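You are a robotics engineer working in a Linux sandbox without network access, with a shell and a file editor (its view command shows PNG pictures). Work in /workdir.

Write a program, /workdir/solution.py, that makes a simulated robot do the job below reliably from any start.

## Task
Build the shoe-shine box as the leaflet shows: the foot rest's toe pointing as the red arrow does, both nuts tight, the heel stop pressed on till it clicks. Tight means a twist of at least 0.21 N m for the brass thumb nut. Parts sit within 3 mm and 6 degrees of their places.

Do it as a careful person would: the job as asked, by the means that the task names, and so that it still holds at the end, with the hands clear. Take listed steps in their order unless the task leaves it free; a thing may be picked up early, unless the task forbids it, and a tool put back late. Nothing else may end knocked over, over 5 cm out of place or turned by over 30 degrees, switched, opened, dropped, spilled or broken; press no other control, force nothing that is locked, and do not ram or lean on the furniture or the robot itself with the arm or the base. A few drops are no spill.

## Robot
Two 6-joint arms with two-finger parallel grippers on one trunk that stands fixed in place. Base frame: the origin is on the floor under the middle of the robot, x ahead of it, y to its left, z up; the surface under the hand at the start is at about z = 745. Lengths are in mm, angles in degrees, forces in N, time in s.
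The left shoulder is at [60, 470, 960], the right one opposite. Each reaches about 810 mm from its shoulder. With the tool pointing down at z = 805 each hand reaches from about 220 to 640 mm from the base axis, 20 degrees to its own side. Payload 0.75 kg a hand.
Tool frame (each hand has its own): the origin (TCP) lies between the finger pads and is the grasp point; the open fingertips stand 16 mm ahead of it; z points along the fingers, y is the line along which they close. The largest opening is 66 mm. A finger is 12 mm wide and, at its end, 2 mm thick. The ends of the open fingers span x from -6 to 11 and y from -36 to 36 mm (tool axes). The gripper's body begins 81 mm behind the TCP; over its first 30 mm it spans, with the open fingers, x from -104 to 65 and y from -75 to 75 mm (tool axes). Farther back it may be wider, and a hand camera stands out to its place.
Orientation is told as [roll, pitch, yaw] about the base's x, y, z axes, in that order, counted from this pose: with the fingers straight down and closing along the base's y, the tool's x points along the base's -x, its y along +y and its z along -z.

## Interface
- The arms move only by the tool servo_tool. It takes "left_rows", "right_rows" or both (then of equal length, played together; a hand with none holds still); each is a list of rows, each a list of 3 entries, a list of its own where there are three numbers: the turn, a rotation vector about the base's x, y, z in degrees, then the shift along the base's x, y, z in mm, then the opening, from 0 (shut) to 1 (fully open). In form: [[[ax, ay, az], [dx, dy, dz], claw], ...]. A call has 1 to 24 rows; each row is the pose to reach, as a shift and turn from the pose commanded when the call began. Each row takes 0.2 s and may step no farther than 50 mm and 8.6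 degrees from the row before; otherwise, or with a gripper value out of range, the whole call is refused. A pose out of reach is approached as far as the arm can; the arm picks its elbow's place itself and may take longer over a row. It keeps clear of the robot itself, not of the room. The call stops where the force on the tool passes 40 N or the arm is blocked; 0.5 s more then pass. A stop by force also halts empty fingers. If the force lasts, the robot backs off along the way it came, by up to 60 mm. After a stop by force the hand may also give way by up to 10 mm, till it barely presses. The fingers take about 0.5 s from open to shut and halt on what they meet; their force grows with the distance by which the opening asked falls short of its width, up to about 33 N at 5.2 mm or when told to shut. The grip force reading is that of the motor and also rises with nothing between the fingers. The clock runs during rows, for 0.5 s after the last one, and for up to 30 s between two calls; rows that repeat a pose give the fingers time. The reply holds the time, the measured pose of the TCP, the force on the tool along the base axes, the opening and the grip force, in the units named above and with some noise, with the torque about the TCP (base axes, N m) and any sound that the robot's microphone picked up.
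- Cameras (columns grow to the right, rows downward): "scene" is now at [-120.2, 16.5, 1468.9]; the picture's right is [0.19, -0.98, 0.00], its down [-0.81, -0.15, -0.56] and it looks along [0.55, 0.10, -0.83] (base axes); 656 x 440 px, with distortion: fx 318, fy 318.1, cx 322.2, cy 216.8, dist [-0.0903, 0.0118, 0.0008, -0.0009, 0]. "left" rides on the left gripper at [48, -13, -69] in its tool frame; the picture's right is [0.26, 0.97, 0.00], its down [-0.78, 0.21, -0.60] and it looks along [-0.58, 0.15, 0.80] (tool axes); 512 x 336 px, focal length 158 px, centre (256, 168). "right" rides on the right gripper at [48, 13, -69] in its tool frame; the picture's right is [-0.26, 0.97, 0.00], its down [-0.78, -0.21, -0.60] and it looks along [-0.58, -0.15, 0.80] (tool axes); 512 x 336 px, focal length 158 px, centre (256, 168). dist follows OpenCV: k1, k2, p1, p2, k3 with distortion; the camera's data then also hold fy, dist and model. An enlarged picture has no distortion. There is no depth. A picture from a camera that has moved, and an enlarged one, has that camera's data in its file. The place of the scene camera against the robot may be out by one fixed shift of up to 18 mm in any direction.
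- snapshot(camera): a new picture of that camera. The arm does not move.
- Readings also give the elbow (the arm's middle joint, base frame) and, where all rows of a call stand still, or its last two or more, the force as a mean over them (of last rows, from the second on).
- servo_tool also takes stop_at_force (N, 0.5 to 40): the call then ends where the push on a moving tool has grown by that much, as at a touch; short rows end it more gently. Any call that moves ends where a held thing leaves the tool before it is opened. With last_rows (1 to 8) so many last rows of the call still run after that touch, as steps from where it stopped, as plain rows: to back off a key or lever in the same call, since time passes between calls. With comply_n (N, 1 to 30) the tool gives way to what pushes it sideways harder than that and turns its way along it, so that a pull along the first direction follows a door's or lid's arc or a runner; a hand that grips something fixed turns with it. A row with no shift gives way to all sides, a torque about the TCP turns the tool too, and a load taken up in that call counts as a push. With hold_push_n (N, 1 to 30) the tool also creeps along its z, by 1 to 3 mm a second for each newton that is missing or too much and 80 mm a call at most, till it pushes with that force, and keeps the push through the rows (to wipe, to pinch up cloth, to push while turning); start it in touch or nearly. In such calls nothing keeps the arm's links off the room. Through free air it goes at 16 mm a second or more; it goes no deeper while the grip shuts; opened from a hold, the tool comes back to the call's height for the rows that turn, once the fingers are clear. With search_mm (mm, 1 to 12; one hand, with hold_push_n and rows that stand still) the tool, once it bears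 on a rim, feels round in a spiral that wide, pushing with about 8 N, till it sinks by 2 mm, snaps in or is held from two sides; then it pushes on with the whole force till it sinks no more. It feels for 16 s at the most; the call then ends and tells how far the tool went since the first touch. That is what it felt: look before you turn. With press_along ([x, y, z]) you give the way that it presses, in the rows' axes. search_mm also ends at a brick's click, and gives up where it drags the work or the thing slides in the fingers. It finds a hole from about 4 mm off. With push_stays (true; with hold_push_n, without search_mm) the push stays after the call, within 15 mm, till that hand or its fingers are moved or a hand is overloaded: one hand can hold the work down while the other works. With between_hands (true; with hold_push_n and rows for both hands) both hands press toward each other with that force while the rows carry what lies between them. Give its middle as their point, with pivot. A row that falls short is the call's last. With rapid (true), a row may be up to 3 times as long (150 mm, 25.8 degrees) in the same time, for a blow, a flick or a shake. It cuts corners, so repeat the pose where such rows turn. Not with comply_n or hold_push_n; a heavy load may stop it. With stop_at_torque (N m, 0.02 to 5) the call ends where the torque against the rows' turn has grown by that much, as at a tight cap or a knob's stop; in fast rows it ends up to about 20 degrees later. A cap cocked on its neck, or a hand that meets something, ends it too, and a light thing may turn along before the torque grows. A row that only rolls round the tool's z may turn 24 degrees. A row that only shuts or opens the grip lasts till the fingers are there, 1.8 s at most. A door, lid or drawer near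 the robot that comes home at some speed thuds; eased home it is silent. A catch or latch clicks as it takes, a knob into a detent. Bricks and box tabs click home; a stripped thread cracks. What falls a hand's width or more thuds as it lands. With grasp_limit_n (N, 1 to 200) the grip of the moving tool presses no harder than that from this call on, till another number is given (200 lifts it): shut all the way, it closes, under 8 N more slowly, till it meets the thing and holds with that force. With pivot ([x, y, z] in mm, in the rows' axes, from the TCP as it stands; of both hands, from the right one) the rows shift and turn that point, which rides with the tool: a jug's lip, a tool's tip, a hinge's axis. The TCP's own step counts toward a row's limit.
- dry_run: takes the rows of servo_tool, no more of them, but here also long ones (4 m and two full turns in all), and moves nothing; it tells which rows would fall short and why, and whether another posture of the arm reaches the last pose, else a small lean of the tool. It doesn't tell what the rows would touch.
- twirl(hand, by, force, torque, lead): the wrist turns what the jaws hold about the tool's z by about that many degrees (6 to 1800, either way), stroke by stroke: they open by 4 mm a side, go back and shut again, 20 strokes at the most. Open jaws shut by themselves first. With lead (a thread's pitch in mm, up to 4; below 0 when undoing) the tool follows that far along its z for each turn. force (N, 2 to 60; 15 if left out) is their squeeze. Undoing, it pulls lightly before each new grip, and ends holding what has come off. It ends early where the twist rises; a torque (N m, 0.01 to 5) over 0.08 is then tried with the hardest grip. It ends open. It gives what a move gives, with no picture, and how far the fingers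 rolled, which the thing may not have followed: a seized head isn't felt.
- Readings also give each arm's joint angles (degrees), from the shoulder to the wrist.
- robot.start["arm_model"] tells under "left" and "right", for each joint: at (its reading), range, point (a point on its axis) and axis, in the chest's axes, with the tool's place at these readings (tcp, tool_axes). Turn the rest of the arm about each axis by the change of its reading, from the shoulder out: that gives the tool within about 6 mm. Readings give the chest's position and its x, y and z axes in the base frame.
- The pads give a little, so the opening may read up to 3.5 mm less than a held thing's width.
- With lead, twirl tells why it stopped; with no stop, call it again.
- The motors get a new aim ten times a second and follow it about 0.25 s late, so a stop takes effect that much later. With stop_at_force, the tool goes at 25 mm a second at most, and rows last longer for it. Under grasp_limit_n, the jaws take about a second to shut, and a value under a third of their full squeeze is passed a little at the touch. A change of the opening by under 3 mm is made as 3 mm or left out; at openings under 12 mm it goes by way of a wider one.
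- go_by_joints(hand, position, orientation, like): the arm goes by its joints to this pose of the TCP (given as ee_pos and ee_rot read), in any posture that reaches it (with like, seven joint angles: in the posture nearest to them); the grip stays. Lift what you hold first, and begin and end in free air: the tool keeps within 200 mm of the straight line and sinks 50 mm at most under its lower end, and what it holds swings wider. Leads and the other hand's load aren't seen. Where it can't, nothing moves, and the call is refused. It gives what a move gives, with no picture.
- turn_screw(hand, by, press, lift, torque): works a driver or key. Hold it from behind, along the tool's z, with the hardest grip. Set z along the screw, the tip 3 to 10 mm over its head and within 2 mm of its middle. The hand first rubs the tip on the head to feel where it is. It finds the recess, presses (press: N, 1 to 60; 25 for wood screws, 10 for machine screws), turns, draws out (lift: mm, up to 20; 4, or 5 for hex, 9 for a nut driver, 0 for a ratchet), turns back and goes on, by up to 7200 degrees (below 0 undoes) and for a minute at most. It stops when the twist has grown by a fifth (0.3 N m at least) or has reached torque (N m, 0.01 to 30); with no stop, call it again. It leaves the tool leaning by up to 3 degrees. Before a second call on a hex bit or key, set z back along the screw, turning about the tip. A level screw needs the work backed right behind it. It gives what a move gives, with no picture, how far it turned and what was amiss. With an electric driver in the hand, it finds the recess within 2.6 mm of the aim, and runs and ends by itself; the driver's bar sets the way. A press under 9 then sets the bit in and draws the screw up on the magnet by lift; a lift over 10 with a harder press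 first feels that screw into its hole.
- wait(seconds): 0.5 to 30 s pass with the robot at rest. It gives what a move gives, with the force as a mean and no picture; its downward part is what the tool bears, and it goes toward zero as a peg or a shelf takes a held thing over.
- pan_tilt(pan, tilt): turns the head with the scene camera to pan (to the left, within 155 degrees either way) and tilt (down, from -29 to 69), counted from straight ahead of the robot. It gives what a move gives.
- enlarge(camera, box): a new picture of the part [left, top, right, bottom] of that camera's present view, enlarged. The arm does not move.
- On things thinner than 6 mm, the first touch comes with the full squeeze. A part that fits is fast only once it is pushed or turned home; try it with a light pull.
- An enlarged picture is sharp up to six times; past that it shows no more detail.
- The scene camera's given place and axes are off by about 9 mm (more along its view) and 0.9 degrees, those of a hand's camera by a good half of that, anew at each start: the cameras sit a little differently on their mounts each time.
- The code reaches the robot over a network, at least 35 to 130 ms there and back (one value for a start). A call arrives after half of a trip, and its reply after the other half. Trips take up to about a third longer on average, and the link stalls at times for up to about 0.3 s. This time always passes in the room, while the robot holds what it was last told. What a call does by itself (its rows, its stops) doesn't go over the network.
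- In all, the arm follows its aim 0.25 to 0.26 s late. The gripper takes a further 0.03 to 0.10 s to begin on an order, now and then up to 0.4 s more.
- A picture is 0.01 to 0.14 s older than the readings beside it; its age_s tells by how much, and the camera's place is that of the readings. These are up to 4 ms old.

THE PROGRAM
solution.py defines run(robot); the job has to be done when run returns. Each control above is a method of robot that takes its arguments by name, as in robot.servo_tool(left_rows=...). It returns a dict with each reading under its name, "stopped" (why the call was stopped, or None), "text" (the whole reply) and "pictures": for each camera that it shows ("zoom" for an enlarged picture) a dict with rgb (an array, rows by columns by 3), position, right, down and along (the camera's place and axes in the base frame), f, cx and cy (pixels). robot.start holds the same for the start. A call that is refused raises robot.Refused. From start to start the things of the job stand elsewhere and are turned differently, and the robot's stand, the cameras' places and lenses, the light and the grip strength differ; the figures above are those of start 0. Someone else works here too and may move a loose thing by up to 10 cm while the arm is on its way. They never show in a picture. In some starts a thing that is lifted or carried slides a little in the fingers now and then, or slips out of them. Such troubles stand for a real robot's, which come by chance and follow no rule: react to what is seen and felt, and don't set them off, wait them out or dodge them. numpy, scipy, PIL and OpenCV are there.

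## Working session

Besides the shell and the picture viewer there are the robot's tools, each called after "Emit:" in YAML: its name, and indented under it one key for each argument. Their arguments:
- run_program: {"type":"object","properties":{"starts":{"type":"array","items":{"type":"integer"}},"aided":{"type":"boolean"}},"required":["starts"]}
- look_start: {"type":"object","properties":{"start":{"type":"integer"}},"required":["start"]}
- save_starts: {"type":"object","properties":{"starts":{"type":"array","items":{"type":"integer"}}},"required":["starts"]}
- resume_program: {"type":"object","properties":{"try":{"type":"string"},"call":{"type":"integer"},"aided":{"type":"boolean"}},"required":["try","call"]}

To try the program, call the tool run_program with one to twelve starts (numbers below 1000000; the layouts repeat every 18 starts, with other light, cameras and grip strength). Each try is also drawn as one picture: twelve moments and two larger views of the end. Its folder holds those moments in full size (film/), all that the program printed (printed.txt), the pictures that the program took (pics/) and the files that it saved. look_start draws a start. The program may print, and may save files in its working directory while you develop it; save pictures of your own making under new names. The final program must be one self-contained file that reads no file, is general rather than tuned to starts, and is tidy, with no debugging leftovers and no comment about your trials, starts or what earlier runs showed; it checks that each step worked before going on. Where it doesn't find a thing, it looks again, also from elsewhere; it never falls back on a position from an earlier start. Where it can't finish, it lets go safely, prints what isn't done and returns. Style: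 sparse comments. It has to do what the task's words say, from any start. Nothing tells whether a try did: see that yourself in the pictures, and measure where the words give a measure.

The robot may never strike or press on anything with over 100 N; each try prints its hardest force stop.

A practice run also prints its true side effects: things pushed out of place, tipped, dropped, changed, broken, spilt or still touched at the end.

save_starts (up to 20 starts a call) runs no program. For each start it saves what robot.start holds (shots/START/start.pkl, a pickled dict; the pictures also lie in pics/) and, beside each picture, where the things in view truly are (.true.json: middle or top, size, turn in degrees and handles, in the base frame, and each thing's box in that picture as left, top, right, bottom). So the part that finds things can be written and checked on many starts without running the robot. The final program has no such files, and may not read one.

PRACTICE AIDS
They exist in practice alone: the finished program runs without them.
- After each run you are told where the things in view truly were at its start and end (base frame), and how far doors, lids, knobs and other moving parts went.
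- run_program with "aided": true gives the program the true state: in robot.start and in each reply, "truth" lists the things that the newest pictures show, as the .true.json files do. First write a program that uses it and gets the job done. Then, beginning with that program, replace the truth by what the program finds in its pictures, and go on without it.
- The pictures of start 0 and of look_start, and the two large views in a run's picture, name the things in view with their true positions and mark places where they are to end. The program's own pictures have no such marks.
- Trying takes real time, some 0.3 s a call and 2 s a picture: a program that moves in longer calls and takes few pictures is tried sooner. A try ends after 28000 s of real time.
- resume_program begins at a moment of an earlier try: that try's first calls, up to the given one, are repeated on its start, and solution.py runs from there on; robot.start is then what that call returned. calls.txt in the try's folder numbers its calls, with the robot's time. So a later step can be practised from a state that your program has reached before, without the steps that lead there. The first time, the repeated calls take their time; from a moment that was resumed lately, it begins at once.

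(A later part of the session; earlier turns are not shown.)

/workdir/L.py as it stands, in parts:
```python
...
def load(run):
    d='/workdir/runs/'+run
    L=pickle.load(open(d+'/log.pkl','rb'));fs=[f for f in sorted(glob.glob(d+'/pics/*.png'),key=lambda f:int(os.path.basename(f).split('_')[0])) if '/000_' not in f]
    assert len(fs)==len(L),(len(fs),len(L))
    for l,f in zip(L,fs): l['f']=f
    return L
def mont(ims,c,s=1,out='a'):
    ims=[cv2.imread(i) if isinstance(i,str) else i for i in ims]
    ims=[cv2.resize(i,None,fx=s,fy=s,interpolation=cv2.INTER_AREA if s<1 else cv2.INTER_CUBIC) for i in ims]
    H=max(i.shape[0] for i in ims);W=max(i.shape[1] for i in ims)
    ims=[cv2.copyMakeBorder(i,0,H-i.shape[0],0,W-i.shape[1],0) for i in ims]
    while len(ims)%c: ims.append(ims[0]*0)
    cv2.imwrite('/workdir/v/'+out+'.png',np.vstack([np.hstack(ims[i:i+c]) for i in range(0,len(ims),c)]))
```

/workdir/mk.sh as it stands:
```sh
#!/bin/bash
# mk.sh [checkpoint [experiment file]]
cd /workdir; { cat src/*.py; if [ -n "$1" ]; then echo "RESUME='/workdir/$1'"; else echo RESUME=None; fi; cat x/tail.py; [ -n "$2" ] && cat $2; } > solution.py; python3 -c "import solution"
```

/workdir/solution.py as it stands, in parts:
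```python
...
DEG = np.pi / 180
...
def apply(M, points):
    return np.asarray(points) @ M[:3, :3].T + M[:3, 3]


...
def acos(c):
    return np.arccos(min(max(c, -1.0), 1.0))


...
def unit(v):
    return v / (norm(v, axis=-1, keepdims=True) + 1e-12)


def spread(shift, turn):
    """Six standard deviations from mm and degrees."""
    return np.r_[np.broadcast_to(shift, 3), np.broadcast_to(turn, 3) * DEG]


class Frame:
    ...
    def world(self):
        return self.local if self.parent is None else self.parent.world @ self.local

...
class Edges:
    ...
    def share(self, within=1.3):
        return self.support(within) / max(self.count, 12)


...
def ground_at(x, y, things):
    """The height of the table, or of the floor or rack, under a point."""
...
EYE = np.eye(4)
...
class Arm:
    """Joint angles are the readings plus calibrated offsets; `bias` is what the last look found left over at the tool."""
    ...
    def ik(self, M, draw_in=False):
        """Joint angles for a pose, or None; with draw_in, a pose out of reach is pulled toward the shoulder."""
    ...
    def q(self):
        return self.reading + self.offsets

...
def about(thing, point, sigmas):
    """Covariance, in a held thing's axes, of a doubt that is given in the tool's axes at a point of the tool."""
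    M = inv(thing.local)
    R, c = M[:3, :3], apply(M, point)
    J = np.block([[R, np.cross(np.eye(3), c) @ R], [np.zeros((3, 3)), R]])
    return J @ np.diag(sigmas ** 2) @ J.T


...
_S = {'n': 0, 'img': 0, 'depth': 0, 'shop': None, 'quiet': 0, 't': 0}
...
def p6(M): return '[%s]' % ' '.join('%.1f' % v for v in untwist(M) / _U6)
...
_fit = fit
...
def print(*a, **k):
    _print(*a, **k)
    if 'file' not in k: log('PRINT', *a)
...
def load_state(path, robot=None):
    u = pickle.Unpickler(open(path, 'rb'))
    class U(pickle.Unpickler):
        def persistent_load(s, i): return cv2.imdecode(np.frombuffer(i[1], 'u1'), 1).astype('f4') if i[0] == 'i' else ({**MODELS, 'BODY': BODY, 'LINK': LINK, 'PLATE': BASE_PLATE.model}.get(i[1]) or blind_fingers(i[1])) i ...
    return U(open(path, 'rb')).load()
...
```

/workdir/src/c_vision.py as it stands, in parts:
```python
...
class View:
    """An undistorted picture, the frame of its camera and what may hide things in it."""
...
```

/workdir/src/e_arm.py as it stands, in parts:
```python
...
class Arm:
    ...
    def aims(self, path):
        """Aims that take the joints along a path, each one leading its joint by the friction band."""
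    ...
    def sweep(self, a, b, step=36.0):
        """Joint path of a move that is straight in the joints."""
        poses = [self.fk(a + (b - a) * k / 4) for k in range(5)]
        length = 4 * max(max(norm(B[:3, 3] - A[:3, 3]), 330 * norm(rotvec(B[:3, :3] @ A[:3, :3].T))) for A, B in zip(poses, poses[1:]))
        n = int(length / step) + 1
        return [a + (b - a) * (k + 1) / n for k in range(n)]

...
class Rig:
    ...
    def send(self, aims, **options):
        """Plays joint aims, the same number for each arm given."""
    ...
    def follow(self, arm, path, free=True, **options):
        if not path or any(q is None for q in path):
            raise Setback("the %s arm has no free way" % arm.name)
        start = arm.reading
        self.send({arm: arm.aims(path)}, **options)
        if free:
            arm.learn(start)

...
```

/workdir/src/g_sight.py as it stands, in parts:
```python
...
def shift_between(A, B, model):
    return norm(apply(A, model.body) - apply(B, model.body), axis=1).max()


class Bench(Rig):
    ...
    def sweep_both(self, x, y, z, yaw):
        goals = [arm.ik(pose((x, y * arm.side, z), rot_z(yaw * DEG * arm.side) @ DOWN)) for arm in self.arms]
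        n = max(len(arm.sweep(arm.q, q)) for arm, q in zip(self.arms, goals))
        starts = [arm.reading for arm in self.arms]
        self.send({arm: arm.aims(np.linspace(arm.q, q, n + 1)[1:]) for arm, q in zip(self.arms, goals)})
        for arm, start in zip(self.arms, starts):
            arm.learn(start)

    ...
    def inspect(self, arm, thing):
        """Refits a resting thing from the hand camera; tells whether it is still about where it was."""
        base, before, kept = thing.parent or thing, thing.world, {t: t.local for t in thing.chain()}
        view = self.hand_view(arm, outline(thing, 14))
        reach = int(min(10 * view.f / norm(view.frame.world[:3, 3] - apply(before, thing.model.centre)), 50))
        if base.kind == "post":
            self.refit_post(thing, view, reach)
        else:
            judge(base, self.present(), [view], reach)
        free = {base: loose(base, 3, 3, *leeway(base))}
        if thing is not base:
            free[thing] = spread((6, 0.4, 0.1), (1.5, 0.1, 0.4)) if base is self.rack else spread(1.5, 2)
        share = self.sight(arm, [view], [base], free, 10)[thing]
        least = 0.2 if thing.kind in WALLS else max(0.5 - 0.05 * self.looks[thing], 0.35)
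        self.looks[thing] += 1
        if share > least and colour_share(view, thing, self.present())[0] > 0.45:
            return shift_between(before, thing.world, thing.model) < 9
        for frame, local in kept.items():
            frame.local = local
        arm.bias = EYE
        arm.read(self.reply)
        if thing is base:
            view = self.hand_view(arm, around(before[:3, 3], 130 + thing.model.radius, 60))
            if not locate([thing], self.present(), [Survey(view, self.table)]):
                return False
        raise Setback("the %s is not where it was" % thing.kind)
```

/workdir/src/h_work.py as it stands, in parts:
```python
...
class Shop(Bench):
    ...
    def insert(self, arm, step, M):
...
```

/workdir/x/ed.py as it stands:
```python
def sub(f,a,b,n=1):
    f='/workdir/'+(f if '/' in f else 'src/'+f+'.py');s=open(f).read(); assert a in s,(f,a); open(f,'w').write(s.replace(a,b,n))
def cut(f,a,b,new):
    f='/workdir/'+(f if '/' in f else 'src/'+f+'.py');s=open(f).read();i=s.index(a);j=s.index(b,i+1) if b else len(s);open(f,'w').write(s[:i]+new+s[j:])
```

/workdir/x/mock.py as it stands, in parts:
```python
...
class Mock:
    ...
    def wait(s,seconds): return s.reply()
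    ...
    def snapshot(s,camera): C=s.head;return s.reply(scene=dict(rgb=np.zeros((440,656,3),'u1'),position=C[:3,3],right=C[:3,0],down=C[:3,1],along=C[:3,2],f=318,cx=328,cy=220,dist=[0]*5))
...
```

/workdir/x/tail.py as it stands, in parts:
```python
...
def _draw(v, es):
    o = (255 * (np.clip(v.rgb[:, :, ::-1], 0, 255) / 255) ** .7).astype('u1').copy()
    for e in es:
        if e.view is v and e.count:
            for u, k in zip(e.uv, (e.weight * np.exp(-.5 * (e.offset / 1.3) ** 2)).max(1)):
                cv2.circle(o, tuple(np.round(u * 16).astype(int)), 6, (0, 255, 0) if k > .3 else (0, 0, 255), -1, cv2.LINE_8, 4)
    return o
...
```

View /workdir/v/a.png

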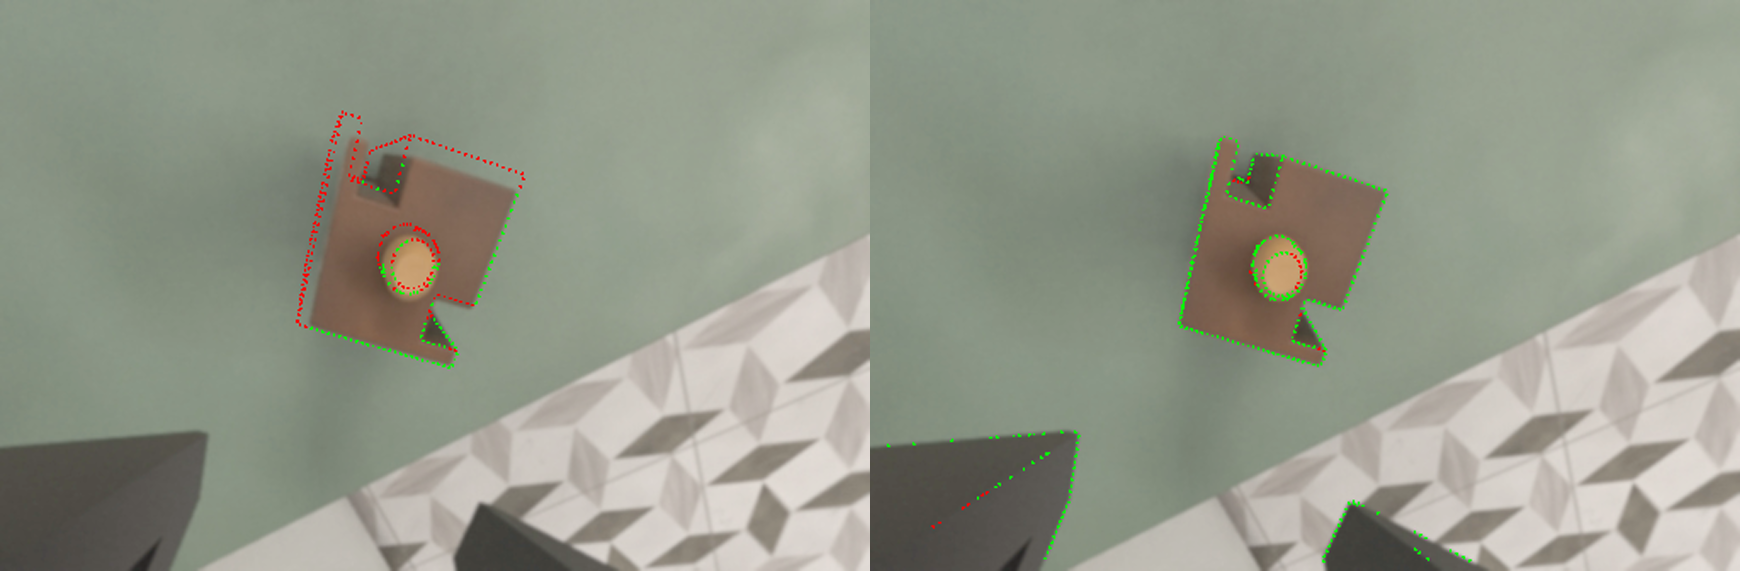

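```bash
cd /workdir && export OMP_NUM_THREADS=1 OPENBLAS_NUM_THREADS=1 && cat > t40.py <<'E'
from solution import *
import solution as S, L, glob
S._S['quiet']=1
for run in sorted(glob.glob('runs/01[78]_*')):
    ck=sorted(glob.glob(run+'/ck/*.pkl'))[0]; s,_,_=load_state(ck)
    print(run,[p6(inv(Arm(a.name).mount)@a.mount) for a in s.arms], s.arms[0].offsets/DEG)
    for f in sorted(glob.glob(run+'/dump/*.pkl'))[:75]:
        pairs,free,things,reach=load_state(f)
        if len(pairs)==1 and pairs[0][1].kind=='post' and pairs[0][1].parent is None:
            v,t=pairs[0]; g=6*(ground_at(*t.world[:2,3],things)>748)
            if t.world[2,2]<0.99: continue
            for k in range(2): es,cov=S._fit(pairs,{t:about(Frame(EYE),np.array([0,0,98.]),spread(6,2))},things,14)
            top=apply(t.world,(0,0,98)); d=top-v.frame.world[:3,3]; a=Arm('left'); q=a.ik(v.frame.parent.world,True)
            print('   ',f[-7:],'top',top[:2],'dz %.1f'%(top[2]-843-g),'view angle %.0f dist %.0f'%(acos(-unit(d)[2])/DEG,norm(d)),'share %.2f'%es[0].share(), 'elbow',None if q is None else round(q[2]/DEG))
E
python3 t40.py
```

```text
runs/017_start0 ['[-3.6 3.2 -5.6 -0.3 -0.2 0.2]', '[-0.4 3.2 -6.6 0.0 -0.1 -0.0]'] [ 0.01  0.54 -0.47 -0.15 -0.04 -2.64]
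    046.pkl top [425.52 204.66] dz -1.9 view angle 15 dist 124 share 0.64 elbow 84
    049.pkl top [425.21 204.32] dz -2.0 view angle 14 dist 122 share 0.59 elbow 83
    062.pkl top [299.3 349.1] dz -0.4 view angle 12 dist 120 share 0.65 elbow 127
    083.pkl top [530.86 476.78] dz -1.8 view angle 10 dist 115 share 0.74 elbow 74
    101.pkl top [635.31 196.84] dz -3.5 view angle 34 dist 127 share 0.72 elbow 42
    104.pkl top [635.63 197.31] dz -3.7 view angle 34 dist 128 share 0.79 elbow 43
    124.pkl top [733.48 451.31] dz -2.4 view angle 24 dist 125 share 0.64 elbow 62
    127.pkl top [733.55 451.58] dz -3.1 view angle 45 dist 127 share 0.84 elbow 43
runs/017_start14 ['[-2.5 2.3 11.2 -0.2 0.1 0.3]', '[-0.8 6.6 0.1 -0.1 0.2 0.4]'] [-0.82  0.65 -0.46  0.89 -2.78  3.67]
    095.pkl top [524.74 574.84] dz -2.8 view angle 10 dist 110 share 0.74 elbow 75
    115.pkl top [579.78 460.83] dz -3.9 view angle 10 dist 110 share 0.73 elbow 58
    135.pkl top [758.84 298.88] dz -4.2 view angle 39 dist 111 share 0.55 elbow 61
    138.pkl top [759.9  298.95] dz -5.2 view angle 55 dist 116 share 0.68 elbow 46
    141.pkl top [758.71 299.01] dz -4.1 view angle 39 dist 110 share 0.72 elbow 64
    144.pkl top [758.67 299.11] dz -4.5 view angle 40 dist 108 share 0.71 elbow 65
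    149.pkl top [524.94 149.87] dz -3.1 view angle 12 dist 103 share 0.77 elbow 27
    175.pkl top [780.69 242.02] dz 0.1 view angle 61 dist 111 share 0.31 elbow 68
    178.pkl top [779.   243.71] dz -2.5 view angle 71 dist 115 share 0.33 elbow 58
runs/017_start2 ['[8.0 1.3 5.4 -0.1 0.1 0.6]', '[3.4 -1.2 -0.6 0.1 -0.2 -0.5]'] [ 0.34  0.09  0.19 -0.65 -0.17  3.45]
    050.pkl top [617.85 558.71] dz -1.6 view angle 8 dist 118 share 0.74 elbow 28
    053.pkl top [618.05 558.89] dz -2.3 view angle 11 dist 111 share 0.74 elbow 32
    073.pkl top [629.17 197.81] dz -2.6 view angle 35 dist 114 share 0.84 elbow 41
    076.pkl top [628.73 197.22] dz -2.3 view angle 12 dist 113 share 0.71 elbow 63
    099.pkl top [718.02 330.74] dz -1.8 view angle 45 dist 117 share 0.76 elbow 36
    102.pkl top [717.52 329.47] dz -2.1 view angle 35 dist 116 share 0.74 elbow 57
    107.pkl top [601.82 552.16] dz -1.9 view angle 12 dist 108 share 0.67 elbow 42
    138.pkl top [813.71 335.74] dz -3.5 view angle 30 dist 140 share 0.78 elbow 46
    141.pkl top [813.91 335.63] dz -3.0 view angle 31 dist 138 share 0.79 elbow 47
    148.pkl top [651.91 557.85] dz -2.6 view angle 21 dist 119 share 0.77 elbow 33
runs/017_start4 ['[-4.4 1.3 -3.5 -0.1 -0.5 0.7]', '[2.8 4.5 -1.0 0.1 -0.4 -0.2]'] [ 0.69  0.26 -0.31 -0.59  0.89  0.7 ]
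    050.pkl top [614.72 495.29] dz -0.2 view angle 12 dist 122 share 0.66 elbow 35
    053.pkl top [614.22 495.57] dz -0.5 view angle 14 dist 120 share 0.58 elbow 43
    140.pkl top [324.   325.51] dz -1.1 view angle 15 dist 120 share 0.71 elbow 123
    143.pkl top [323.88 325.58] dz -0.4 view angle 14 dist 118 share 0.61 elbow 123
    160.pkl top [631.79 270.06] dz -1.5 view angle 25 dist 123 share 0.82 elbow 27
    163.pkl top [630.81 270.42] dz -1.2 view angle 8 dist 119 share 0.67 elbow 57
    190.pkl top [798.09 443.33] dz -1.2 view angle 52 dist 145 share 0.71 elbow 46
    193.pkl top [798.28 442.34] dz -1.5 view angle 52 dist 143 share 0.68 elbow 46
    200.pkl top [575.15 626.65] dz -1.0 view angle 15 dist 120 share 0.64 elbow 49
runs/018_start0 ['[-3.7 3.1 -5.6 -0.3 -0.2 0.2]', '[-0.4 3.3 -6.6 0.0 -0.1 -0.0]'] [ 0.11  0.36 -0.61 -0.21  0.14 -2.61]
    044.pkl top [426.13 204.61] dz 0.5 view angle 15 dist 118 share 0.61 elbow 83
    045.pkl top [426.01 204.6 ] dz 0.1 view angle 14 dist 118 share 0.62 elbow 83
    056.pkl top [299.04 351.33] dz 1.0 view angle 12 dist 119 share 0.66 elbow 128
    079.pkl top [531.12 477.52] dz 0.7 view angle 10 dist 110 share 0.72 elbow 74
    093.pkl top [636.19 197.63] dz -0.4 view angle 35 dist 121 share 0.77 elbow 42
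    094.pkl top [636.39 198.15] dz -1.2 view angle 35 dist 123 share 0.69 elbow 43
    110.pkl top [734.1  452.42] dz -0.4 view angle 31 dist 100 share 0.68 elbow 63
    111.pkl top [733.7  452.94] dz -0.5 view angle 46 dist 124 share 0.69 elbow 41
runs/018_start14 ['[-2.5 2.3 11.2 -0.2 0.1 0.3]', '[-0.8 6.6 0.1 -0.1 0.2 0.4]'] [-0.81  0.42 -0.53  0.84 -2.66  3.67]
    048.pkl top [580.44 460.98] dz -0.8 view angle 8 dist 105 share 0.84 elbow 55
    073.pkl top [759.37 298.59] dz -0.8 view angle 42 dist 110 share 0.55 elbow 63
    074.pkl top [763.53 298.51] dz -1.3 view angle 61 dist 140 share 0.63 elbow 24
    077.pkl top [617.89 549.43] dz -10.7 view angle 10 dist 118 share 0.81 elbow 24
    092.pkl top [786.77 241.31] dz 0.1 view angle 53 dist 125 share 0.62 elbow 68
    098.pkl top [524.05 575.55] dz -0.9 view angle 10 dist 104 share 0.81 elbow 74
    131.pkl top [628.91 551.09] dz -1.2 view angle 14 dist 107 share 0.79 elbow 24
    147.pkl top [785.01 240.07] dz 0.7 view angle 49 dist 126 share 0.67 elbow 65
    151.pkl top [495.45 148.13] dz -0.1 view angle 9 dist 101 share 0.87 elbow 47
runs/018_start4 ['[-4.3 1.3 -3.5 -0.1 -0.6 0.7]', '[2.8 4.5 -1.0 0.0 -0.4 -0.2]'] [ 0.62  0.12 -0.55 -0.64  1.16  0.61]
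    048.pkl top [614.96 494.47] dz 2.0 view angle 12 dist 113 share 0.71 elbow 35
    049.pkl top [614.97 494.44] dz 2.3 view angle 15 dist 115 share 0.61 elbow 44
    071.pkl top [324.56 324.23] dz 0.9 view angle 14 dist 117 share 0.73 elbow 122
    072.pkl top [324.31 324.41] dz 1.8 view angle 15 dist 116 share 0.60 elbow 123
    091.pkl top [631.63 269.03] dz 1.6 view angle 26 dist 112 share 0.75 elbow 24
    092.pkl top [631.21 269.33] dz 1.6 view angle 8 dist 116 share 0.69 elbow 56
    109.pkl top [799.28 442.42] dz 2.3 view angle 64 dist 159 share 0.57 elbow 28
    110.pkl top [798.27 442.  ] dz 1.9 view angle 64 dist 158 share 0.57 elbow 27
    115.pkl top [575.11 626.8 ] dz 1.7 view angle 16 dist 114 share 0.62 elbow 52
runs/018_start5 ['[4.4 6.2 -4.5 -0.4 0.0 0.5]', '[0.6 1.9 6.8 0.3 0.4 -0.3]'] [ 0.36 -0.15 -0.05 -1.7   1.19 -0.44]
    044.pkl top [444.73 219.14] dz 1.9 view angle 12 dist 117 share 0.64 elbow 83
    045.pkl top [445.08 219.25] dz 1.7 view angle 12 dist 118 share 0.65 elbow 83
    052.pkl top [326.94 350.46] dz 1.7 view angle 10 dist 116 share 0.67 elbow 122
    068.pkl top [623.29 508.96] dz 3.6 view angle 8 dist 105 share 0.73 elbow 27
    069.pkl top [556.31 557.77] dz 2.6 view angle 11 dist 116 share 0.76 elbow 68
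    085.pkl top [622.96 509.05] dz 2.5 view angle 13 dist 116 share 0.67 elbow 35
    101.pkl top [670.07 222.73] dz 2.5 view angle 22 dist 100 share 0.76 elbow 42
runs/018_start8 ['[-3.9 -1.3 -1.1 -0.1 0.2 0.1]', '[-3.2 -0.0 7.3 0.0 -0.5 0.8]'] [ 0.83  0.34 -0.45 -0.88 -0.52 -1.74]
    048.pkl top [398.5 432.5] dz 0.6 view angle 15 dist 112 share 0.54 elbow 112
    049.pkl top [398.88 432.67] dz -0.1 view angle 16 dist 112 share 0.57 elbow 113
    065.pkl top [582.06 253.43] dz -1.4 view angle 14 dist 117 share 0.61 elbow 29
    066.pkl top [582.16 253.33] dz -1.7 view angle 15 dist 115 share 0.62 elbow 30
    082.pkl top [802.76 480.03] dz -1.6 view angle 66 dist 143 share 0.76 elbow 24
    083.pkl top [689.36 147.98] dz -1.7 view angle 28 dist 96 share 0.58 elbow 40
    084.pkl top [689.57 147.87] dz -1.7 view angle 30 dist 94 share 0.57 elbow 40
    087.pkl top [552.98 199.66] dz -1.8 view angle 15 dist 118 share 0.57 elbow 30
    106.pkl top [802.69 480.23] dz -1.6 view angle 65 dist 145 share 0.71 elbow 24
    109.pkl top [576.08 626.19] dz -1.1 view angle 15 dist 116 share 0.61 elbow 47
```

```bash
cd /workdir && cat > solution.py <<'E'
def run(robot):
    def show(r):
        for t in r.get("truth", []):
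            if 'post' in t['name']: print({k: v for k, v in t.items() if k in ('centre', 'yaw', 'tilt', 'foot_top_z')})
    for k in range(2):
        print(k); show(robot.snapshot(camera="left"))
        r = robot.wait(seconds=2); print(r["left_ee_pos"], r["left_wrist_force"])
E
```

```text
(no output)
```

Emit:
resume_program:
  try: "runs/018_start14"
  call: 138
  aided: true

```text
start 14: the program ran to its end; ended at 253 s after 4 calls; force stops 0; side effects: none; picture: runs/019_start14/film.png
truly, at the start (base frame, mm): shine box floor middle [502.0, 54.0, 817.0], turned -90.0 degrees; grooved corner post middle [569.0, 465.0, 806.0], turned -9.0 degrees; grooved corner post middle [777.0, 249.0, 800.0], turned -51.0 degrees; grooved corner post middle [475.0, 224.0, 772.0], turned 90.0 degrees; grooved corner post middle [750.0, 306.0, 800.0], turned -117.0 degrees; notched side wall middle [400.0, 403.0, 778.0], turned -105.0 degrees; tall end wall middle [491.0, 379.0, 792.0], turned -105.0 degrees; notched side wall middle [445.0, 391.0, 778.0], turned -105.0 degrees; tall end wall middle [536.0, 367.0, 792.0], turned -105.0 degrees; eared divider middle [354.0, 415.0, 778.0], turned -105.0 degrees; cross rail middle [667.0, -400.0, 752.0], turned 92.0 degrees; turned pillar middle [392.0, -411.0, 767.0], turned -157.0 degrees; cross rail middle [630.0, -481.0, 752.0], turned -84.0 degrees; turned pillar middle [507.0, -436.0, 767.0], turned -12.0 degrees; long bridge bar middle [557.0, -168.0, 757.0], turned -6.0 degrees; sole-shaped foot rest middle [607.0, -253.0, 756.0], turned -2.0 degrees
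truly, at the end (base frame, mm): shine box floor middle [295.0, 113.0, 817.0], turned -89.0 degrees; grooved corner post middle [362.0, 3.0, 807.0], turned -89.0 degrees; grooved corner post middle [777.0, 249.0, 800.0], turned -51.0 degrees; grooved corner post middle [434.0, 254.0, 762.0], turned 86.0 degrees; grooved corner post middle [612.0, 555.0, 800.0], turned -44.0 degrees; notched side wall middle [400.0, 403.0, 778.0], turned -105.0 degrees; tall end wall middle [491.0, 379.0, 792.0], turned -105.0 degrees; notched side wall middle [445.0, 391.0, 778.0], turned -105.0 degrees; tall end wall middle [536.0, 367.0, 792.0], turned -105.0 degrees; eared divider middle [354.0, 415.0, 778.0], turned -105.0 degrees; cross rail middle [667.0, -400.0, 752.0], turned 92.0 degrees; turned pillar middle [392.0, -411.0, 767.0], turned -157.0 degrees; cross rail middle [630.0, -481.0, 752.0], turned -84.0 degrees; long bridge bar middle [557.0, -168.0, 757.0], turned -6.0 degrees; sole-shaped foot rest middle [607.0, -253.0, 756.0], turned -2.0 degrees; brass thumb nut middle [513.0, -322.0, 753.0], turned -96.0 degrees
0
{'centre': [362.0, 3.0, 807.0], 'yaw': -89.0, 'tilt': 0, 'foot_top_z': [752.0, 862.0]}
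{'centre': [434.0, 254.0, 762.0], 'yaw': 86.0, 'tilt': 91, 'foot_top_z': [745.0, 779.0]}
{'centre': [612.0, 555.0, 800.0], 'yaw': -44.0, 'tilt': 0, 'foot_top_z': [745.0, 855.0]}
[631.3, 571.3, 887.0] [0.9, -0.2, 1.4]
1
{'centre': [362.0, 3.0, 807.0], 'yaw': -89.0, 'tilt': 0, 'foot_top_z': [752.0, 862.0]}
{'centre': [434.0, 254.0, 762.0], 'yaw': 86.0, 'tilt': 91, 'foot_top_z': [745.0, 779.0]}
{'centre': [612.0, 555.0, 800.0], 'yaw': -44.0, 'tilt': 0, 'foot_top_z': [745.0, 855.0]}
[631.2, 571.7, 886.2] [-0.5, 0.2, 1.0]
```

```bash
cd /workdir && export OMP_NUM_THREADS=1 OPENBLAS_NUM_THREADS=1 && ./mk.sh; ls runs/019_start14/pics | tail; cat > t41.py <<'E'
from solution import *
import solution as S, L, glob, json
S._S['quiet']=1
for f in sorted(glob.glob('runs/019_start14/pics/*left.png')):
    pairs,free,things,reach=load_state('runs/018_start14/dump/077.pkl')
    v,t=pairs[0]; j=json.load(open(f[:-3]+'json')); print(f,j)
    k=2.0; im=cv2.resize(cv2.imread(f)[:,:,::-1],None,fx=k,fy=k,interpolation=cv2.INTER_CUBIC)
    w=View(dict(rgb=im,f=j['f']*k,cx=j['cx']*k,cy=j['cy']*k),v.frame,v.cloth)
    for k in range(3): es,cov=S._fit([(w,t)],{t:about(Frame(EYE),np.array([0,0,98.]),spread(6,2))},things,14)
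    print(apply(t.world,(0,0,98)),es[0].share())
E
python3 t41.py
```

```text
165_left.json
165_left.png
167_left.json
167_left.png
runs/019_start14/pics/165_left.png {'position': [613.5, 528.0, 960.4], 'right': [-0.8973, 0.4408, 0.0227], 'down': [0.3733, 0.7304, 0.5719], 'along': [0.2355, 0.5217, -0.8199], 'f': 157.8, 'cx': 256.0, 'cy': 168.0, 'age_s': 0.048}
[617.27 549.3  831.23] 0.7493774597293232
runs/019_start14/pics/167_left.png {'position': [612.8, 528.5, 957.7], 'right': [-0.8973, 0.4404, 0.0284], 'down': [0.377, 0.7314, 0.5683], 'along': [0.2295, 0.5207, -0.8223], 'f': 157.8, 'cx': 256.0, 'cy': 168.0, 'age_s': 0.03}
[621.96 544.03 844.93] 0.1426538576580051
```

```bash
cd /workdir && export OMP_NUM_THREADS=1 OPENBLAS_NUM_THREADS=1 && cat > t41.py <<'E'
from solution import *
import solution as S, L, glob, json
S._S['quiet']=1
ims=[]
for f in sorted(glob.glob('runs/019_start14/pics/*left.png')):
    pairs,free,things,reach=load_state('runs/018_start14/dump/077.pkl')
    v,t=pairs[0]; j=json.load(open(f[:-3]+'json'))
    k=2.0; im=cv2.resize(cv2.imread(f)[:,:,::-1],None,fx=k,fy=k,interpolation=cv2.INTER_CUBIC)
    w=View(dict(rgb=im,f=j['f']*k,cx=j['cx']*k,cy=j['cy']*k),v.frame,v.cloth)
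    for r in (50,30,14): es,cov=S._fit([(w,t)],{t:about(Frame(EYE),np.array([0,0,98.]),spread(8,1))},things,r)
    print(apply(t.world,(0,0,98)),es[0].share()); ims.append(S._draw(w,es)[:450,250:850])
L.mont(ims,2,1)
E
python3 t41.py
```

```text
[617.28 549.31 831.28] 0.7517675753589175
[628.83 551.06 844.93] 0.6645558266650611
```

View /workdir/v/a.png

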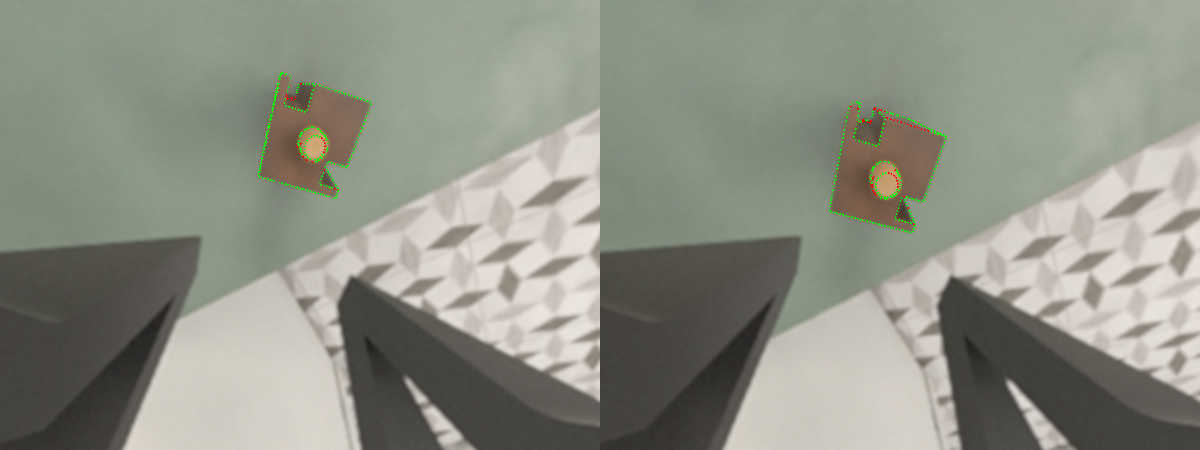

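```bash
cd /workdir && export OMP_NUM_THREADS=1 OPENBLAS_NUM_THREADS=1 && python3 - <<'E'
import sys; sys.path.insert(0,'x')
from ed import *
sub('e_arm','''        start = arm.reading
        self.send({arm: arm.aims(path)}, **options)''','''        start, fast = arm.reading, len(arm.sweep(([arm.q] + path)[-2], path[-1], 13)) > 1
        self.send({arm: arm.aims(path + path[-1:] * 2 * fast)}, **options)''')
sub('g_sight','''arm.aims(np.linspace(arm.q, q, n + 1)[1:])''','''arm.aims([*np.linspace(arm.q, q, n + 1)[1:], q])''')
sub('g_sight','''            return shift_between(before, thing.world, thing.model) < 9
''','''            return shift_between(before, thing.world, thing.model) < 9 and (norm(arm.bias[:3, 3]) < 5 or self.looks[thing] > 2)
''')
E
./mk.sh; (timeout 560 python3 x/mock.py 3 2>&1 | tail -5)
```

```text
(no output)
```

```bash
cd /workdir && tail -25 /tmp/mock3/log.txt | cut -c1-200; grep -c . /tmp/mock3/log.txt; grep -E "PRINT|NOT ACC|PLACED" /tmp/mock3/log.txt | cut -c1-150
```

```text
 724  CK
 724  approach R heel stop(466.8 -242.6 745.0 y11.3 t0.0) g(0.0 -4.0 22.0 y0.0 t0.0) t811 c460
 726   inspect R heel stop(466.8 -242.6 745.0 y11.3 t0.0) t819 c460
 727    fit#412 heel:0.81/169 | heel[-0.1 0.2 0.3 -0.0 0.0 0.6]
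 727    fit#413 heel:0.84/168 | T[-0.0 -0.1 0.4 -0.4 0.0 -0.0] heel[0.3 0.1 0.0 -0.0 0.0 -0.1]
 727    -> True
 727   -> True
 727  pick R heel stop(466.9 -242.3 745.3 y11.8 t0.1) g(0.0 -4.0 22.0 y0.0 t0.0) t819 c460
 729     mv miss [-0.01 -0.   -0.01] [-0.    0.   -0.01] F [0 0 0] w 30.8
 733   fit#414 heel:0.93/151 | heel[-0.3 0.1 -0.5 0.0 -0.3 0.3]
 733  insert R heel stop (-77.0 0.0 180.0 y180.0 t0.0) t824 c460
 735   fit#415 heel:0.93/151 | heel[0.0 0.0 0.0 0.0 -0.0 -0.0]
 738   fit#416 divi:0.91/85 side:0.77/155 side:0.82/128 brid:0.89/233 foot:0.76/243 rail:0.95/148 rail:0.62/149 post:0.67/157 post:0.56/97 pill:0.94/42 nut:0.93/145 | T[-0.7 -0.3 0.2 -0.2 0.1 0.0]
 738   fit#417 floo:0.99/61 divi:0.93/53 brid:0.88/329 foot:0.91/299 rail:0.94/148 pill:0.94/49 nut:0.93/146 | T[0.6 0.2 -0.6 0.0 -0.1 -0.0]
 738   fit#418 floo:0.53/184 divi:0.92/225 side:0.84/434 side:0.81/136 end :0.98/45 brid:0.89/728 foot:0.86/823 rail:0.89/464 rail:0.68/205 post:0.71/252 post:0.52/38 post:0.56/100 post:0.55/49 pill:0
 738     off [-0.2 -0.2 8.8 0.1 -0.3 0.2]
 738   CK
 738   press_heel R heel stop (-77.0 0.0 180.0 y180.0 t0.0) t829 c467
 742    fit#419 divi:0.90/86 side:0.77/155 side:0.83/126 brid:0.89/233 foot:0.76/238 rail:0.95/148 rail:0.62/147 post:0.67/157 post:0.57/97 pill:0.94/42 nut:0.93/145 | T[-0.8 -0.3 0.1 -0.2 0.1 0.0]
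 742    fit#420 floo:0.99/61 divi:0.93/53 brid:0.88/329 foot:0.90/284 rail:0.93/124 pill:0.94/49 nut:0.93/146 | T[0.5 0.2 -0.5 0.0 -0.1 -0.0]
 742    fit#421 floo:0.55/175 divi:0.92/223 side:0.84/422 side:0.82/135 end :0.98/45 brid:0.89/738 foot:0.86/787 rail:0.88/413 rail:0.69/190 post:0.70/255 post:0.44/32 post:0.57/97 post:0.75/39 pill:0
 742      off [-0.7 -0.3 -6.9 0.0 0.2 -0.2]
 743      mv miss [ 0.17 -0.08  2.95] [ 0.01 -0.   -0.02] F [0 0 0] w 16.800315817950867
 746    fit#422 floo:0.46/37 divi:0.86/110 side:0.73/181 side:0.82/124 brid:0.90/267 foot:0.74/234 rail:0.93/185 rail:0.60/146 post:0.69/156 post:0.47/59 post:0.63/93 pill:0.91/40 nut:0.93/141 | T[-0.
 746    fit#423 floo:0.97/67 divi:0.93/65 brid:0.87/331 foot:0.91/281 rail:0.93/137 pill:0.94/48 nut:0.93/146 | T[0.1 0.1 -0.6 0.0 -0.0 0.0]
885
 120      PLACED post [-0.0 -0.1 -0.1 -0.0 -0.0 0.0] 0.79
 120      PLACED post [0.0 -0.1 -0.1 -0.0 -0.0 0.0] 0.79
 167      PLACED post [-0.0 0.0 0.2 -0.1 -0.2 -0.0] 0.92
 167      PLACED post [-0.0 0.0 0.1 -0.1 -0.1 -0.0] 0.92
 215      PLACED post [0.0 -0.2 -0.0 0.1 0.1 0.2] 0.83
 215      PLACED post [0.0 -0.2 -0.1 0.2 0.1 0.2] 0.84
 281      PLACED post [-0.2 -0.1 0.0 -0.0 -0.1 0.2] 0.62
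 281      PLACED post [-0.2 -0.1 0.0 -0.0 -0.1 0.2] 0.62
 309      PLACED side wall [-0.2 0.0 0.1 0.0 -0.0 -0.0] 0.83
 337      PLACED side wall [0.0 -0.0 -0.1 0.1 -0.2 0.1] 0.84
 366      PLACED end wall [0.3 0.1 0.3 0.3 -0.3 0.2] 0.78
 395      PLACED end wall [-0.0 -0.1 -0.0 0.0 -0.1 0.0] 0.83
 432      PLACED divider [-0.0 0.1 0.1 0.1 0.0 -0.0] 0.87
 518      PLACED rail [-0.0 -0.0 -0.0 -0.0 0.4 0.1] 0.86
 554      PLACED rail [-0.0 0.0 0.0 0.0 0.1 -0.0] 0.93
 583      PLACED bridge [-0.0 -0.1 0.1 0.1 -0.1 -0.1] 0.90
 601    PRINT twirl
 605    PRINT twirl
 612       PLACED nut [-0.0 0.0 0.1 -0.2 -0.1 -0.4] 0.92
 630    PRINT twirl
 634    PRINT twirl
 641       PLACED nut [0.0 -0.1 -0.0 -0.0 -0.1 -0.2] 0.87
 668      PLACED pillar [-0.1 0.1 0.1 -0.1 0.1 -0.3] 0.84
 695      PLACED pillar [0.0 -0.0 -0.0 0.0 0.1 -0.3] 0.79
 724      PLACED foot rest [-0.1 -0.0 -0.0 0.2 0.0 -0.0] 0.86
```

Emit:
run_program:
  starts: [0,4,5,8]

```text
start 0: the program ran to its end; ended at 1500 s after 767 calls; force stops 0; side effects: none; picture: runs/020_start0/film.png
truly, at the start (base frame, mm): shine box floor middle [450.0, 6.0, 817.0], turned 5.0 degrees; grooved corner post middle [634.0, 198.0, 800.0], turned -123.0 degrees; grooved corner post middle [731.0, 453.0, 800.0], turned -158.0 degrees; grooved corner post middle [424.0, 205.0, 800.0], turned -22.0 degrees; grooved corner post middle [529.0, 477.0, 806.0], turned 8.0 degrees; notched side wall middle [451.0, 390.0, 778.0], turned -90.0 degrees; tall end wall middle [545.0, 390.0, 792.0], turned -90.0 degrees; notched side wall middle [498.0, 390.0, 778.0], turned -90.0 degrees; tall end wall middle [592.0, 390.0, 792.0], turned -90.0 degrees; eared divider middle [404.0, 390.0, 778.0], turned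 -90.0 degrees; cross rail middle [637.0, -339.0, 752.0], turned 96.0 degrees; turned pillar middle [390.0, -298.0, 767.0], turned -83.0 degrees; cross rail middle [513.0, -398.0, 752.0], turned -87.0 degrees; turned pillar middle [475.0, -336.0, 767.0], turned 180.0 degrees; long bridge bar middle [463.0, -159.0, 757.0], turned -3.0 degrees; sole-shaped foot rest middle [708.0, -248.0, 756.0], turned -175.0 degrees
truly, at the end (base frame, mm): shine box floor middle [297.0, -111.0, 817.0], turned 89.0 degrees; grooved corner post middle [229.0, -221.0, 807.0], turned 179.0 degrees; grooved corner post middle [233.0, 3.0, 807.0], turned 89.0 degrees; grooved corner post middle [361.0, -224.0, 807.0], turned -91.0 degrees; grooved corner post middle [364.0, 0.0, 807.0], turned 0.0 degrees; notched side wall middle [223.0, -109.0, 793.0], turned -91.0 degrees; tall end wall middle [298.0, 9.0, 807.0], turned -1.0 degrees; notched side wall middle [370.0, -112.0, 793.0], turned -91.0 degrees; tall end wall middle [295.0, -230.0, 807.0], turned 179.0 degrees; eared divider middle [296.0, -111.0, 793.0], turned -1.0 degrees; cross rail middle [299.0, 1.0, 858.0], turned 89.0 degrees; turned pillar middle [297.0, -155.0, 902.0], turned -35.0 degrees; cross rail middle [295.0, -222.0, 858.0], turned -91.0 degrees; turned pillar middle [298.0, -65.0, 901.0], turned -153.0 degrees; long bridge bar middle [297.0, -110.0, 877.0], turned 89.0 degrees; sole-shaped foot rest middle [295.0, -108.0, 931.0], turned 91.0 degrees
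strokes: 7
stopped: the grip shut on nothing
strokes: 8
strokes: 4
placed 18 of 18

start 4: the program ran to its end; ended at 1375 s after 777 calls; force stops 0; side effects: none; picture: runs/020_start4/film.png
truly, at the start (base frame, mm): shine box floor middle [490.0, 98.0, 817.0], turned -163.0 degrees; grooved corner post middle [798.0, 437.0, 800.0], turned 142.0 degrees; grooved corner post middle [616.0, 491.0, 806.0], turned -146.0 degrees; grooved corner post middle [325.0, 323.0, 800.0], turned 98.0 degrees; grooved corner post middle [631.0, 265.0, 800.0], turned 132.0 degrees; notched side wall middle [492.0, 400.0, 778.0], turned -90.0 degrees; tall end wall middle [586.0, 400.0, 792.0], turned -90.0 degrees; notched side wall middle [539.0, 400.0, 778.0], turned -90.0 degrees; tall end wall middle [633.0, 400.0, 792.0], turned -90.0 degrees; eared divider middle [445.0, 400.0, 778.0], turned -90.0 degrees; cross rail middle [619.0, -297.0, 752.0], turned -89.0 degrees; turned pillar middle [740.0, -457.0, 767.0], turned -129.0 degrees; cross rail middle [610.0, -387.0, 752.0], turned -92.0 degrees; turned pillar middle [499.0, -220.0, 767.0], turned -5.0 degrees; long bridge bar middle [561.0, -112.0, 757.0], turned -179.0 degrees; sole-shaped foot rest middle [668.0, -217.0, 756.0], turned 1.0 degrees
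truly, at the end (base frame, mm): shine box floor middle [299.0, -112.0, 817.0], turned -90.0 degrees; grooved corner post middle [365.0, -225.0, 807.0], turned -90.0 degrees; grooved corner post middle [233.0, -224.0, 807.0], turned -179.0 degrees; grooved corner post middle [234.0, 0.0, 807.0], turned 89.0 degrees; grooved corner post middle [366.0, -1.0, 807.0], turned 1.0 degrees; notched side wall middle [225.0, -112.0, 793.0], turned -90.0 degrees; tall end wall middle [299.0, 7.0, 807.0], turned 0.0 degrees; notched side wall middle [373.0, -112.0, 793.0], turned -90.0 degrees; tall end wall middle [299.0, -232.0, 807.0], turned 0.0 degrees; eared divider middle [300.0, -112.0, 793.0], turned 0.0 degrees; cross rail middle [300.0, 0.0, 858.0], turned -90.0 degrees; turned pillar middle [299.0, -157.0, 901.0], turned -94.0 degrees; cross rail middle [299.0, -224.0, 858.0], turned -90.0 degrees; turned pillar middle [300.0, -67.0, 901.0], turned 23.0 degrees; long bridge bar middle [300.0, -112.0, 877.0], turned 90.0 degrees; sole-shaped foot rest middle [299.0, -114.0, 924.0], turned -90.0 degrees
Setback: the box is not where it was
stopped: the grip shut on nothing
stopped: the grip shut on nothing
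stopped: the grip shut on nothing
stopped: it turns too hard, or the strokes slip, at about 0.14 N m
placed 18 of 18

start 5: the program ran to its end; ended at 1482 s after 707 calls; force stops 0; side effects: none; picture: runs/020_start5/film.png
truly, at the start (base frame, mm): shine box floor middle [502.0, 60.0, 817.0], turned 171.0 degrees; grooved corner post middle [559.0, 560.0, 800.0], turned 54.0 degrees; grooved corner post middle [626.0, 512.0, 806.0], turned 132.0 degrees; grooved corner post middle [449.0, 221.0, 800.0], turned -74.0 degrees; grooved corner post middle [674.0, 226.0, 800.0], turned 23.0 degrees; notched side wall middle [492.0, 400.0, 778.0], turned -90.0 degrees; tall end wall middle [586.0, 400.0, 792.0], turned -90.0 degrees; notched side wall middle [539.0, 400.0, 778.0], turned -90.0 degrees; tall end wall middle [633.0, 400.0, 792.0], turned -90.0 degrees; eared divider middle [445.0, 400.0, 778.0], turned -90.0 degrees; cross rail middle [566.0, -361.0, 752.0], turned 2.0 degrees; turned pillar middle [353.0, -98.0, 767.0], turned -48.0 degrees; cross rail middle [627.0, -394.0, 752.0], turned 2.0 degrees; turned pillar middle [691.0, -402.0, 767.0], turned 175.0 degrees; long bridge bar middle [571.0, -126.0, 757.0], turned 9.0 degrees; sole-shaped foot rest middle [701.0, -244.0, 756.0], turned 11.0 degrees
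truly, at the end (base frame, mm): shine box floor middle [296.0, -92.0, 817.0], turned 89.0 degrees; grooved corner post middle [361.0, -204.0, 807.0], turned -91.0 degrees; grooved corner post middle [231.0, 21.0, 807.0], turned 90.0 degrees; grooved corner post middle [229.0, -203.0, 807.0], turned 180.0 degrees; grooved corner post middle [363.0, 20.0, 807.0], turned 0.0 degrees; notched side wall middle [222.0, -91.0, 793.0], turned -91.0 degrees; tall end wall middle [296.0, 28.0, 807.0], turned -1.0 degrees; notched side wall middle [370.0, -93.0, 793.0], turned -91.0 degrees; tall end wall middle [294.0, -211.0, 807.0], turned -1.0 degrees; eared divider middle [296.0, -93.0, 794.0], turned -1.0 degrees; cross rail middle [295.0, -203.0, 858.0], turned -91.0 degrees; turned pillar middle [297.0, -46.0, 901.0], turned -56.0 degrees; cross rail middle [297.0, 20.0, 858.0], turned -91.0 degrees; turned pillar middle [296.0, -136.0, 901.0], turned 22.0 degrees; long bridge bar middle [296.0, -91.0, 877.0], turned -91.0 degrees; sole-shaped foot rest middle [296.0, -88.0, 924.0], turned 90.0 degrees
strokes: 5
strokes: 6
stopped: the twist at the wrist rose to the torque asked for
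strokes: 6
placed 18 of 18

start 8: the program ran to its end; ended at 544 s after 363 calls; force stops 0; side effects: none; picture: runs/020_start8/film.png
truly, at the start (base frame, mm): shine box floor middle [474.0, 61.0, 817.0], turned 155.0 degrees; grooved corner post middle [394.0, 430.0, 800.0], turned 159.0 degrees; grooved corner post middle [799.0, 473.0, 800.0], turned -156.0 degrees; grooved corner post middle [683.0, 144.0, 800.0], turned -59.0 degrees; grooved corner post middle [577.0, 249.0, 800.0], turned 103.0 degrees; notched side wall middle [513.0, 416.0, 778.0], turned -92.0 degrees; tall end wall middle [607.0, 413.0, 792.0], turned -92.0 degrees; notched side wall middle [560.0, 414.0, 778.0], turned -92.0 degrees; tall end wall middle [654.0, 411.0, 792.0], turned -92.0 degrees; eared divider middle [466.0, 418.0, 778.0], turned -92.0 degrees; cross rail middle [714.0, -310.0, 752.0], turned -101.0 degrees; turned pillar middle [495.0, -450.0, 767.0], turned -175.0 degrees; cross rail middle [712.0, -403.0, 752.0], turned 97.0 degrees; turned pillar middle [368.0, -192.0, 767.0], turned -163.0 degrees; long bridge bar middle [620.0, -120.0, 757.0], turned 0.0 degrees; sole-shaped foot rest middle [685.0, -209.0, 756.0], turned 11.0 degrees
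truly, at the end (base frame, mm): shine box floor middle [295.0, 112.0, 817.0], turned 89.0 degrees; grooved corner post middle [231.0, 225.0, 807.0], turned 89.0 degrees; grooved corner post middle [360.0, -1.0, 807.0], turned -91.0 degrees; grooved corner post middle [228.0, 1.0, 807.0], turned 179.0 degrees; grooved corner post middle [363.0, 224.0, 807.0], turned -2.0 degrees; notched side wall middle [222.0, 113.0, 793.0], turned -91.0 degrees; tall end wall middle [297.0, 232.0, 807.0], turned -1.0 degrees; notched side wall middle [369.0, 111.0, 793.0], turned -91.0 degrees; tall end wall middle [654.0, 411.0, 792.0], turned -92.0 degrees; eared divider middle [466.0, 418.0, 778.0], turned -92.0 degrees; cross rail middle [714.0, -310.0, 752.0], turned -101.0 degrees; turned pillar middle [495.0, -450.0, 767.0], turned -175.0 degrees; cross rail middle [712.0, -403.0, 752.0], turned 97.0 degrees; turned pillar middle [368.0, -192.0, 767.0], turned -163.0 degrees; long bridge bar middle [620.0, -120.0, 757.0], turned 0.0 degrees; sole-shaped foot rest middle [685.0, -209.0, 756.0], turned 11.0 degrees
Setback: a end wall can't be taken
Setback: a end wall can't be taken
Setback: a end wall can't be taken
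Setback: a end wall can't be taken
Setback: a end wall can't be taken
Setback: a end wall can't be taken
Setback: a end wall can't be taken
placed 7 of 18
```

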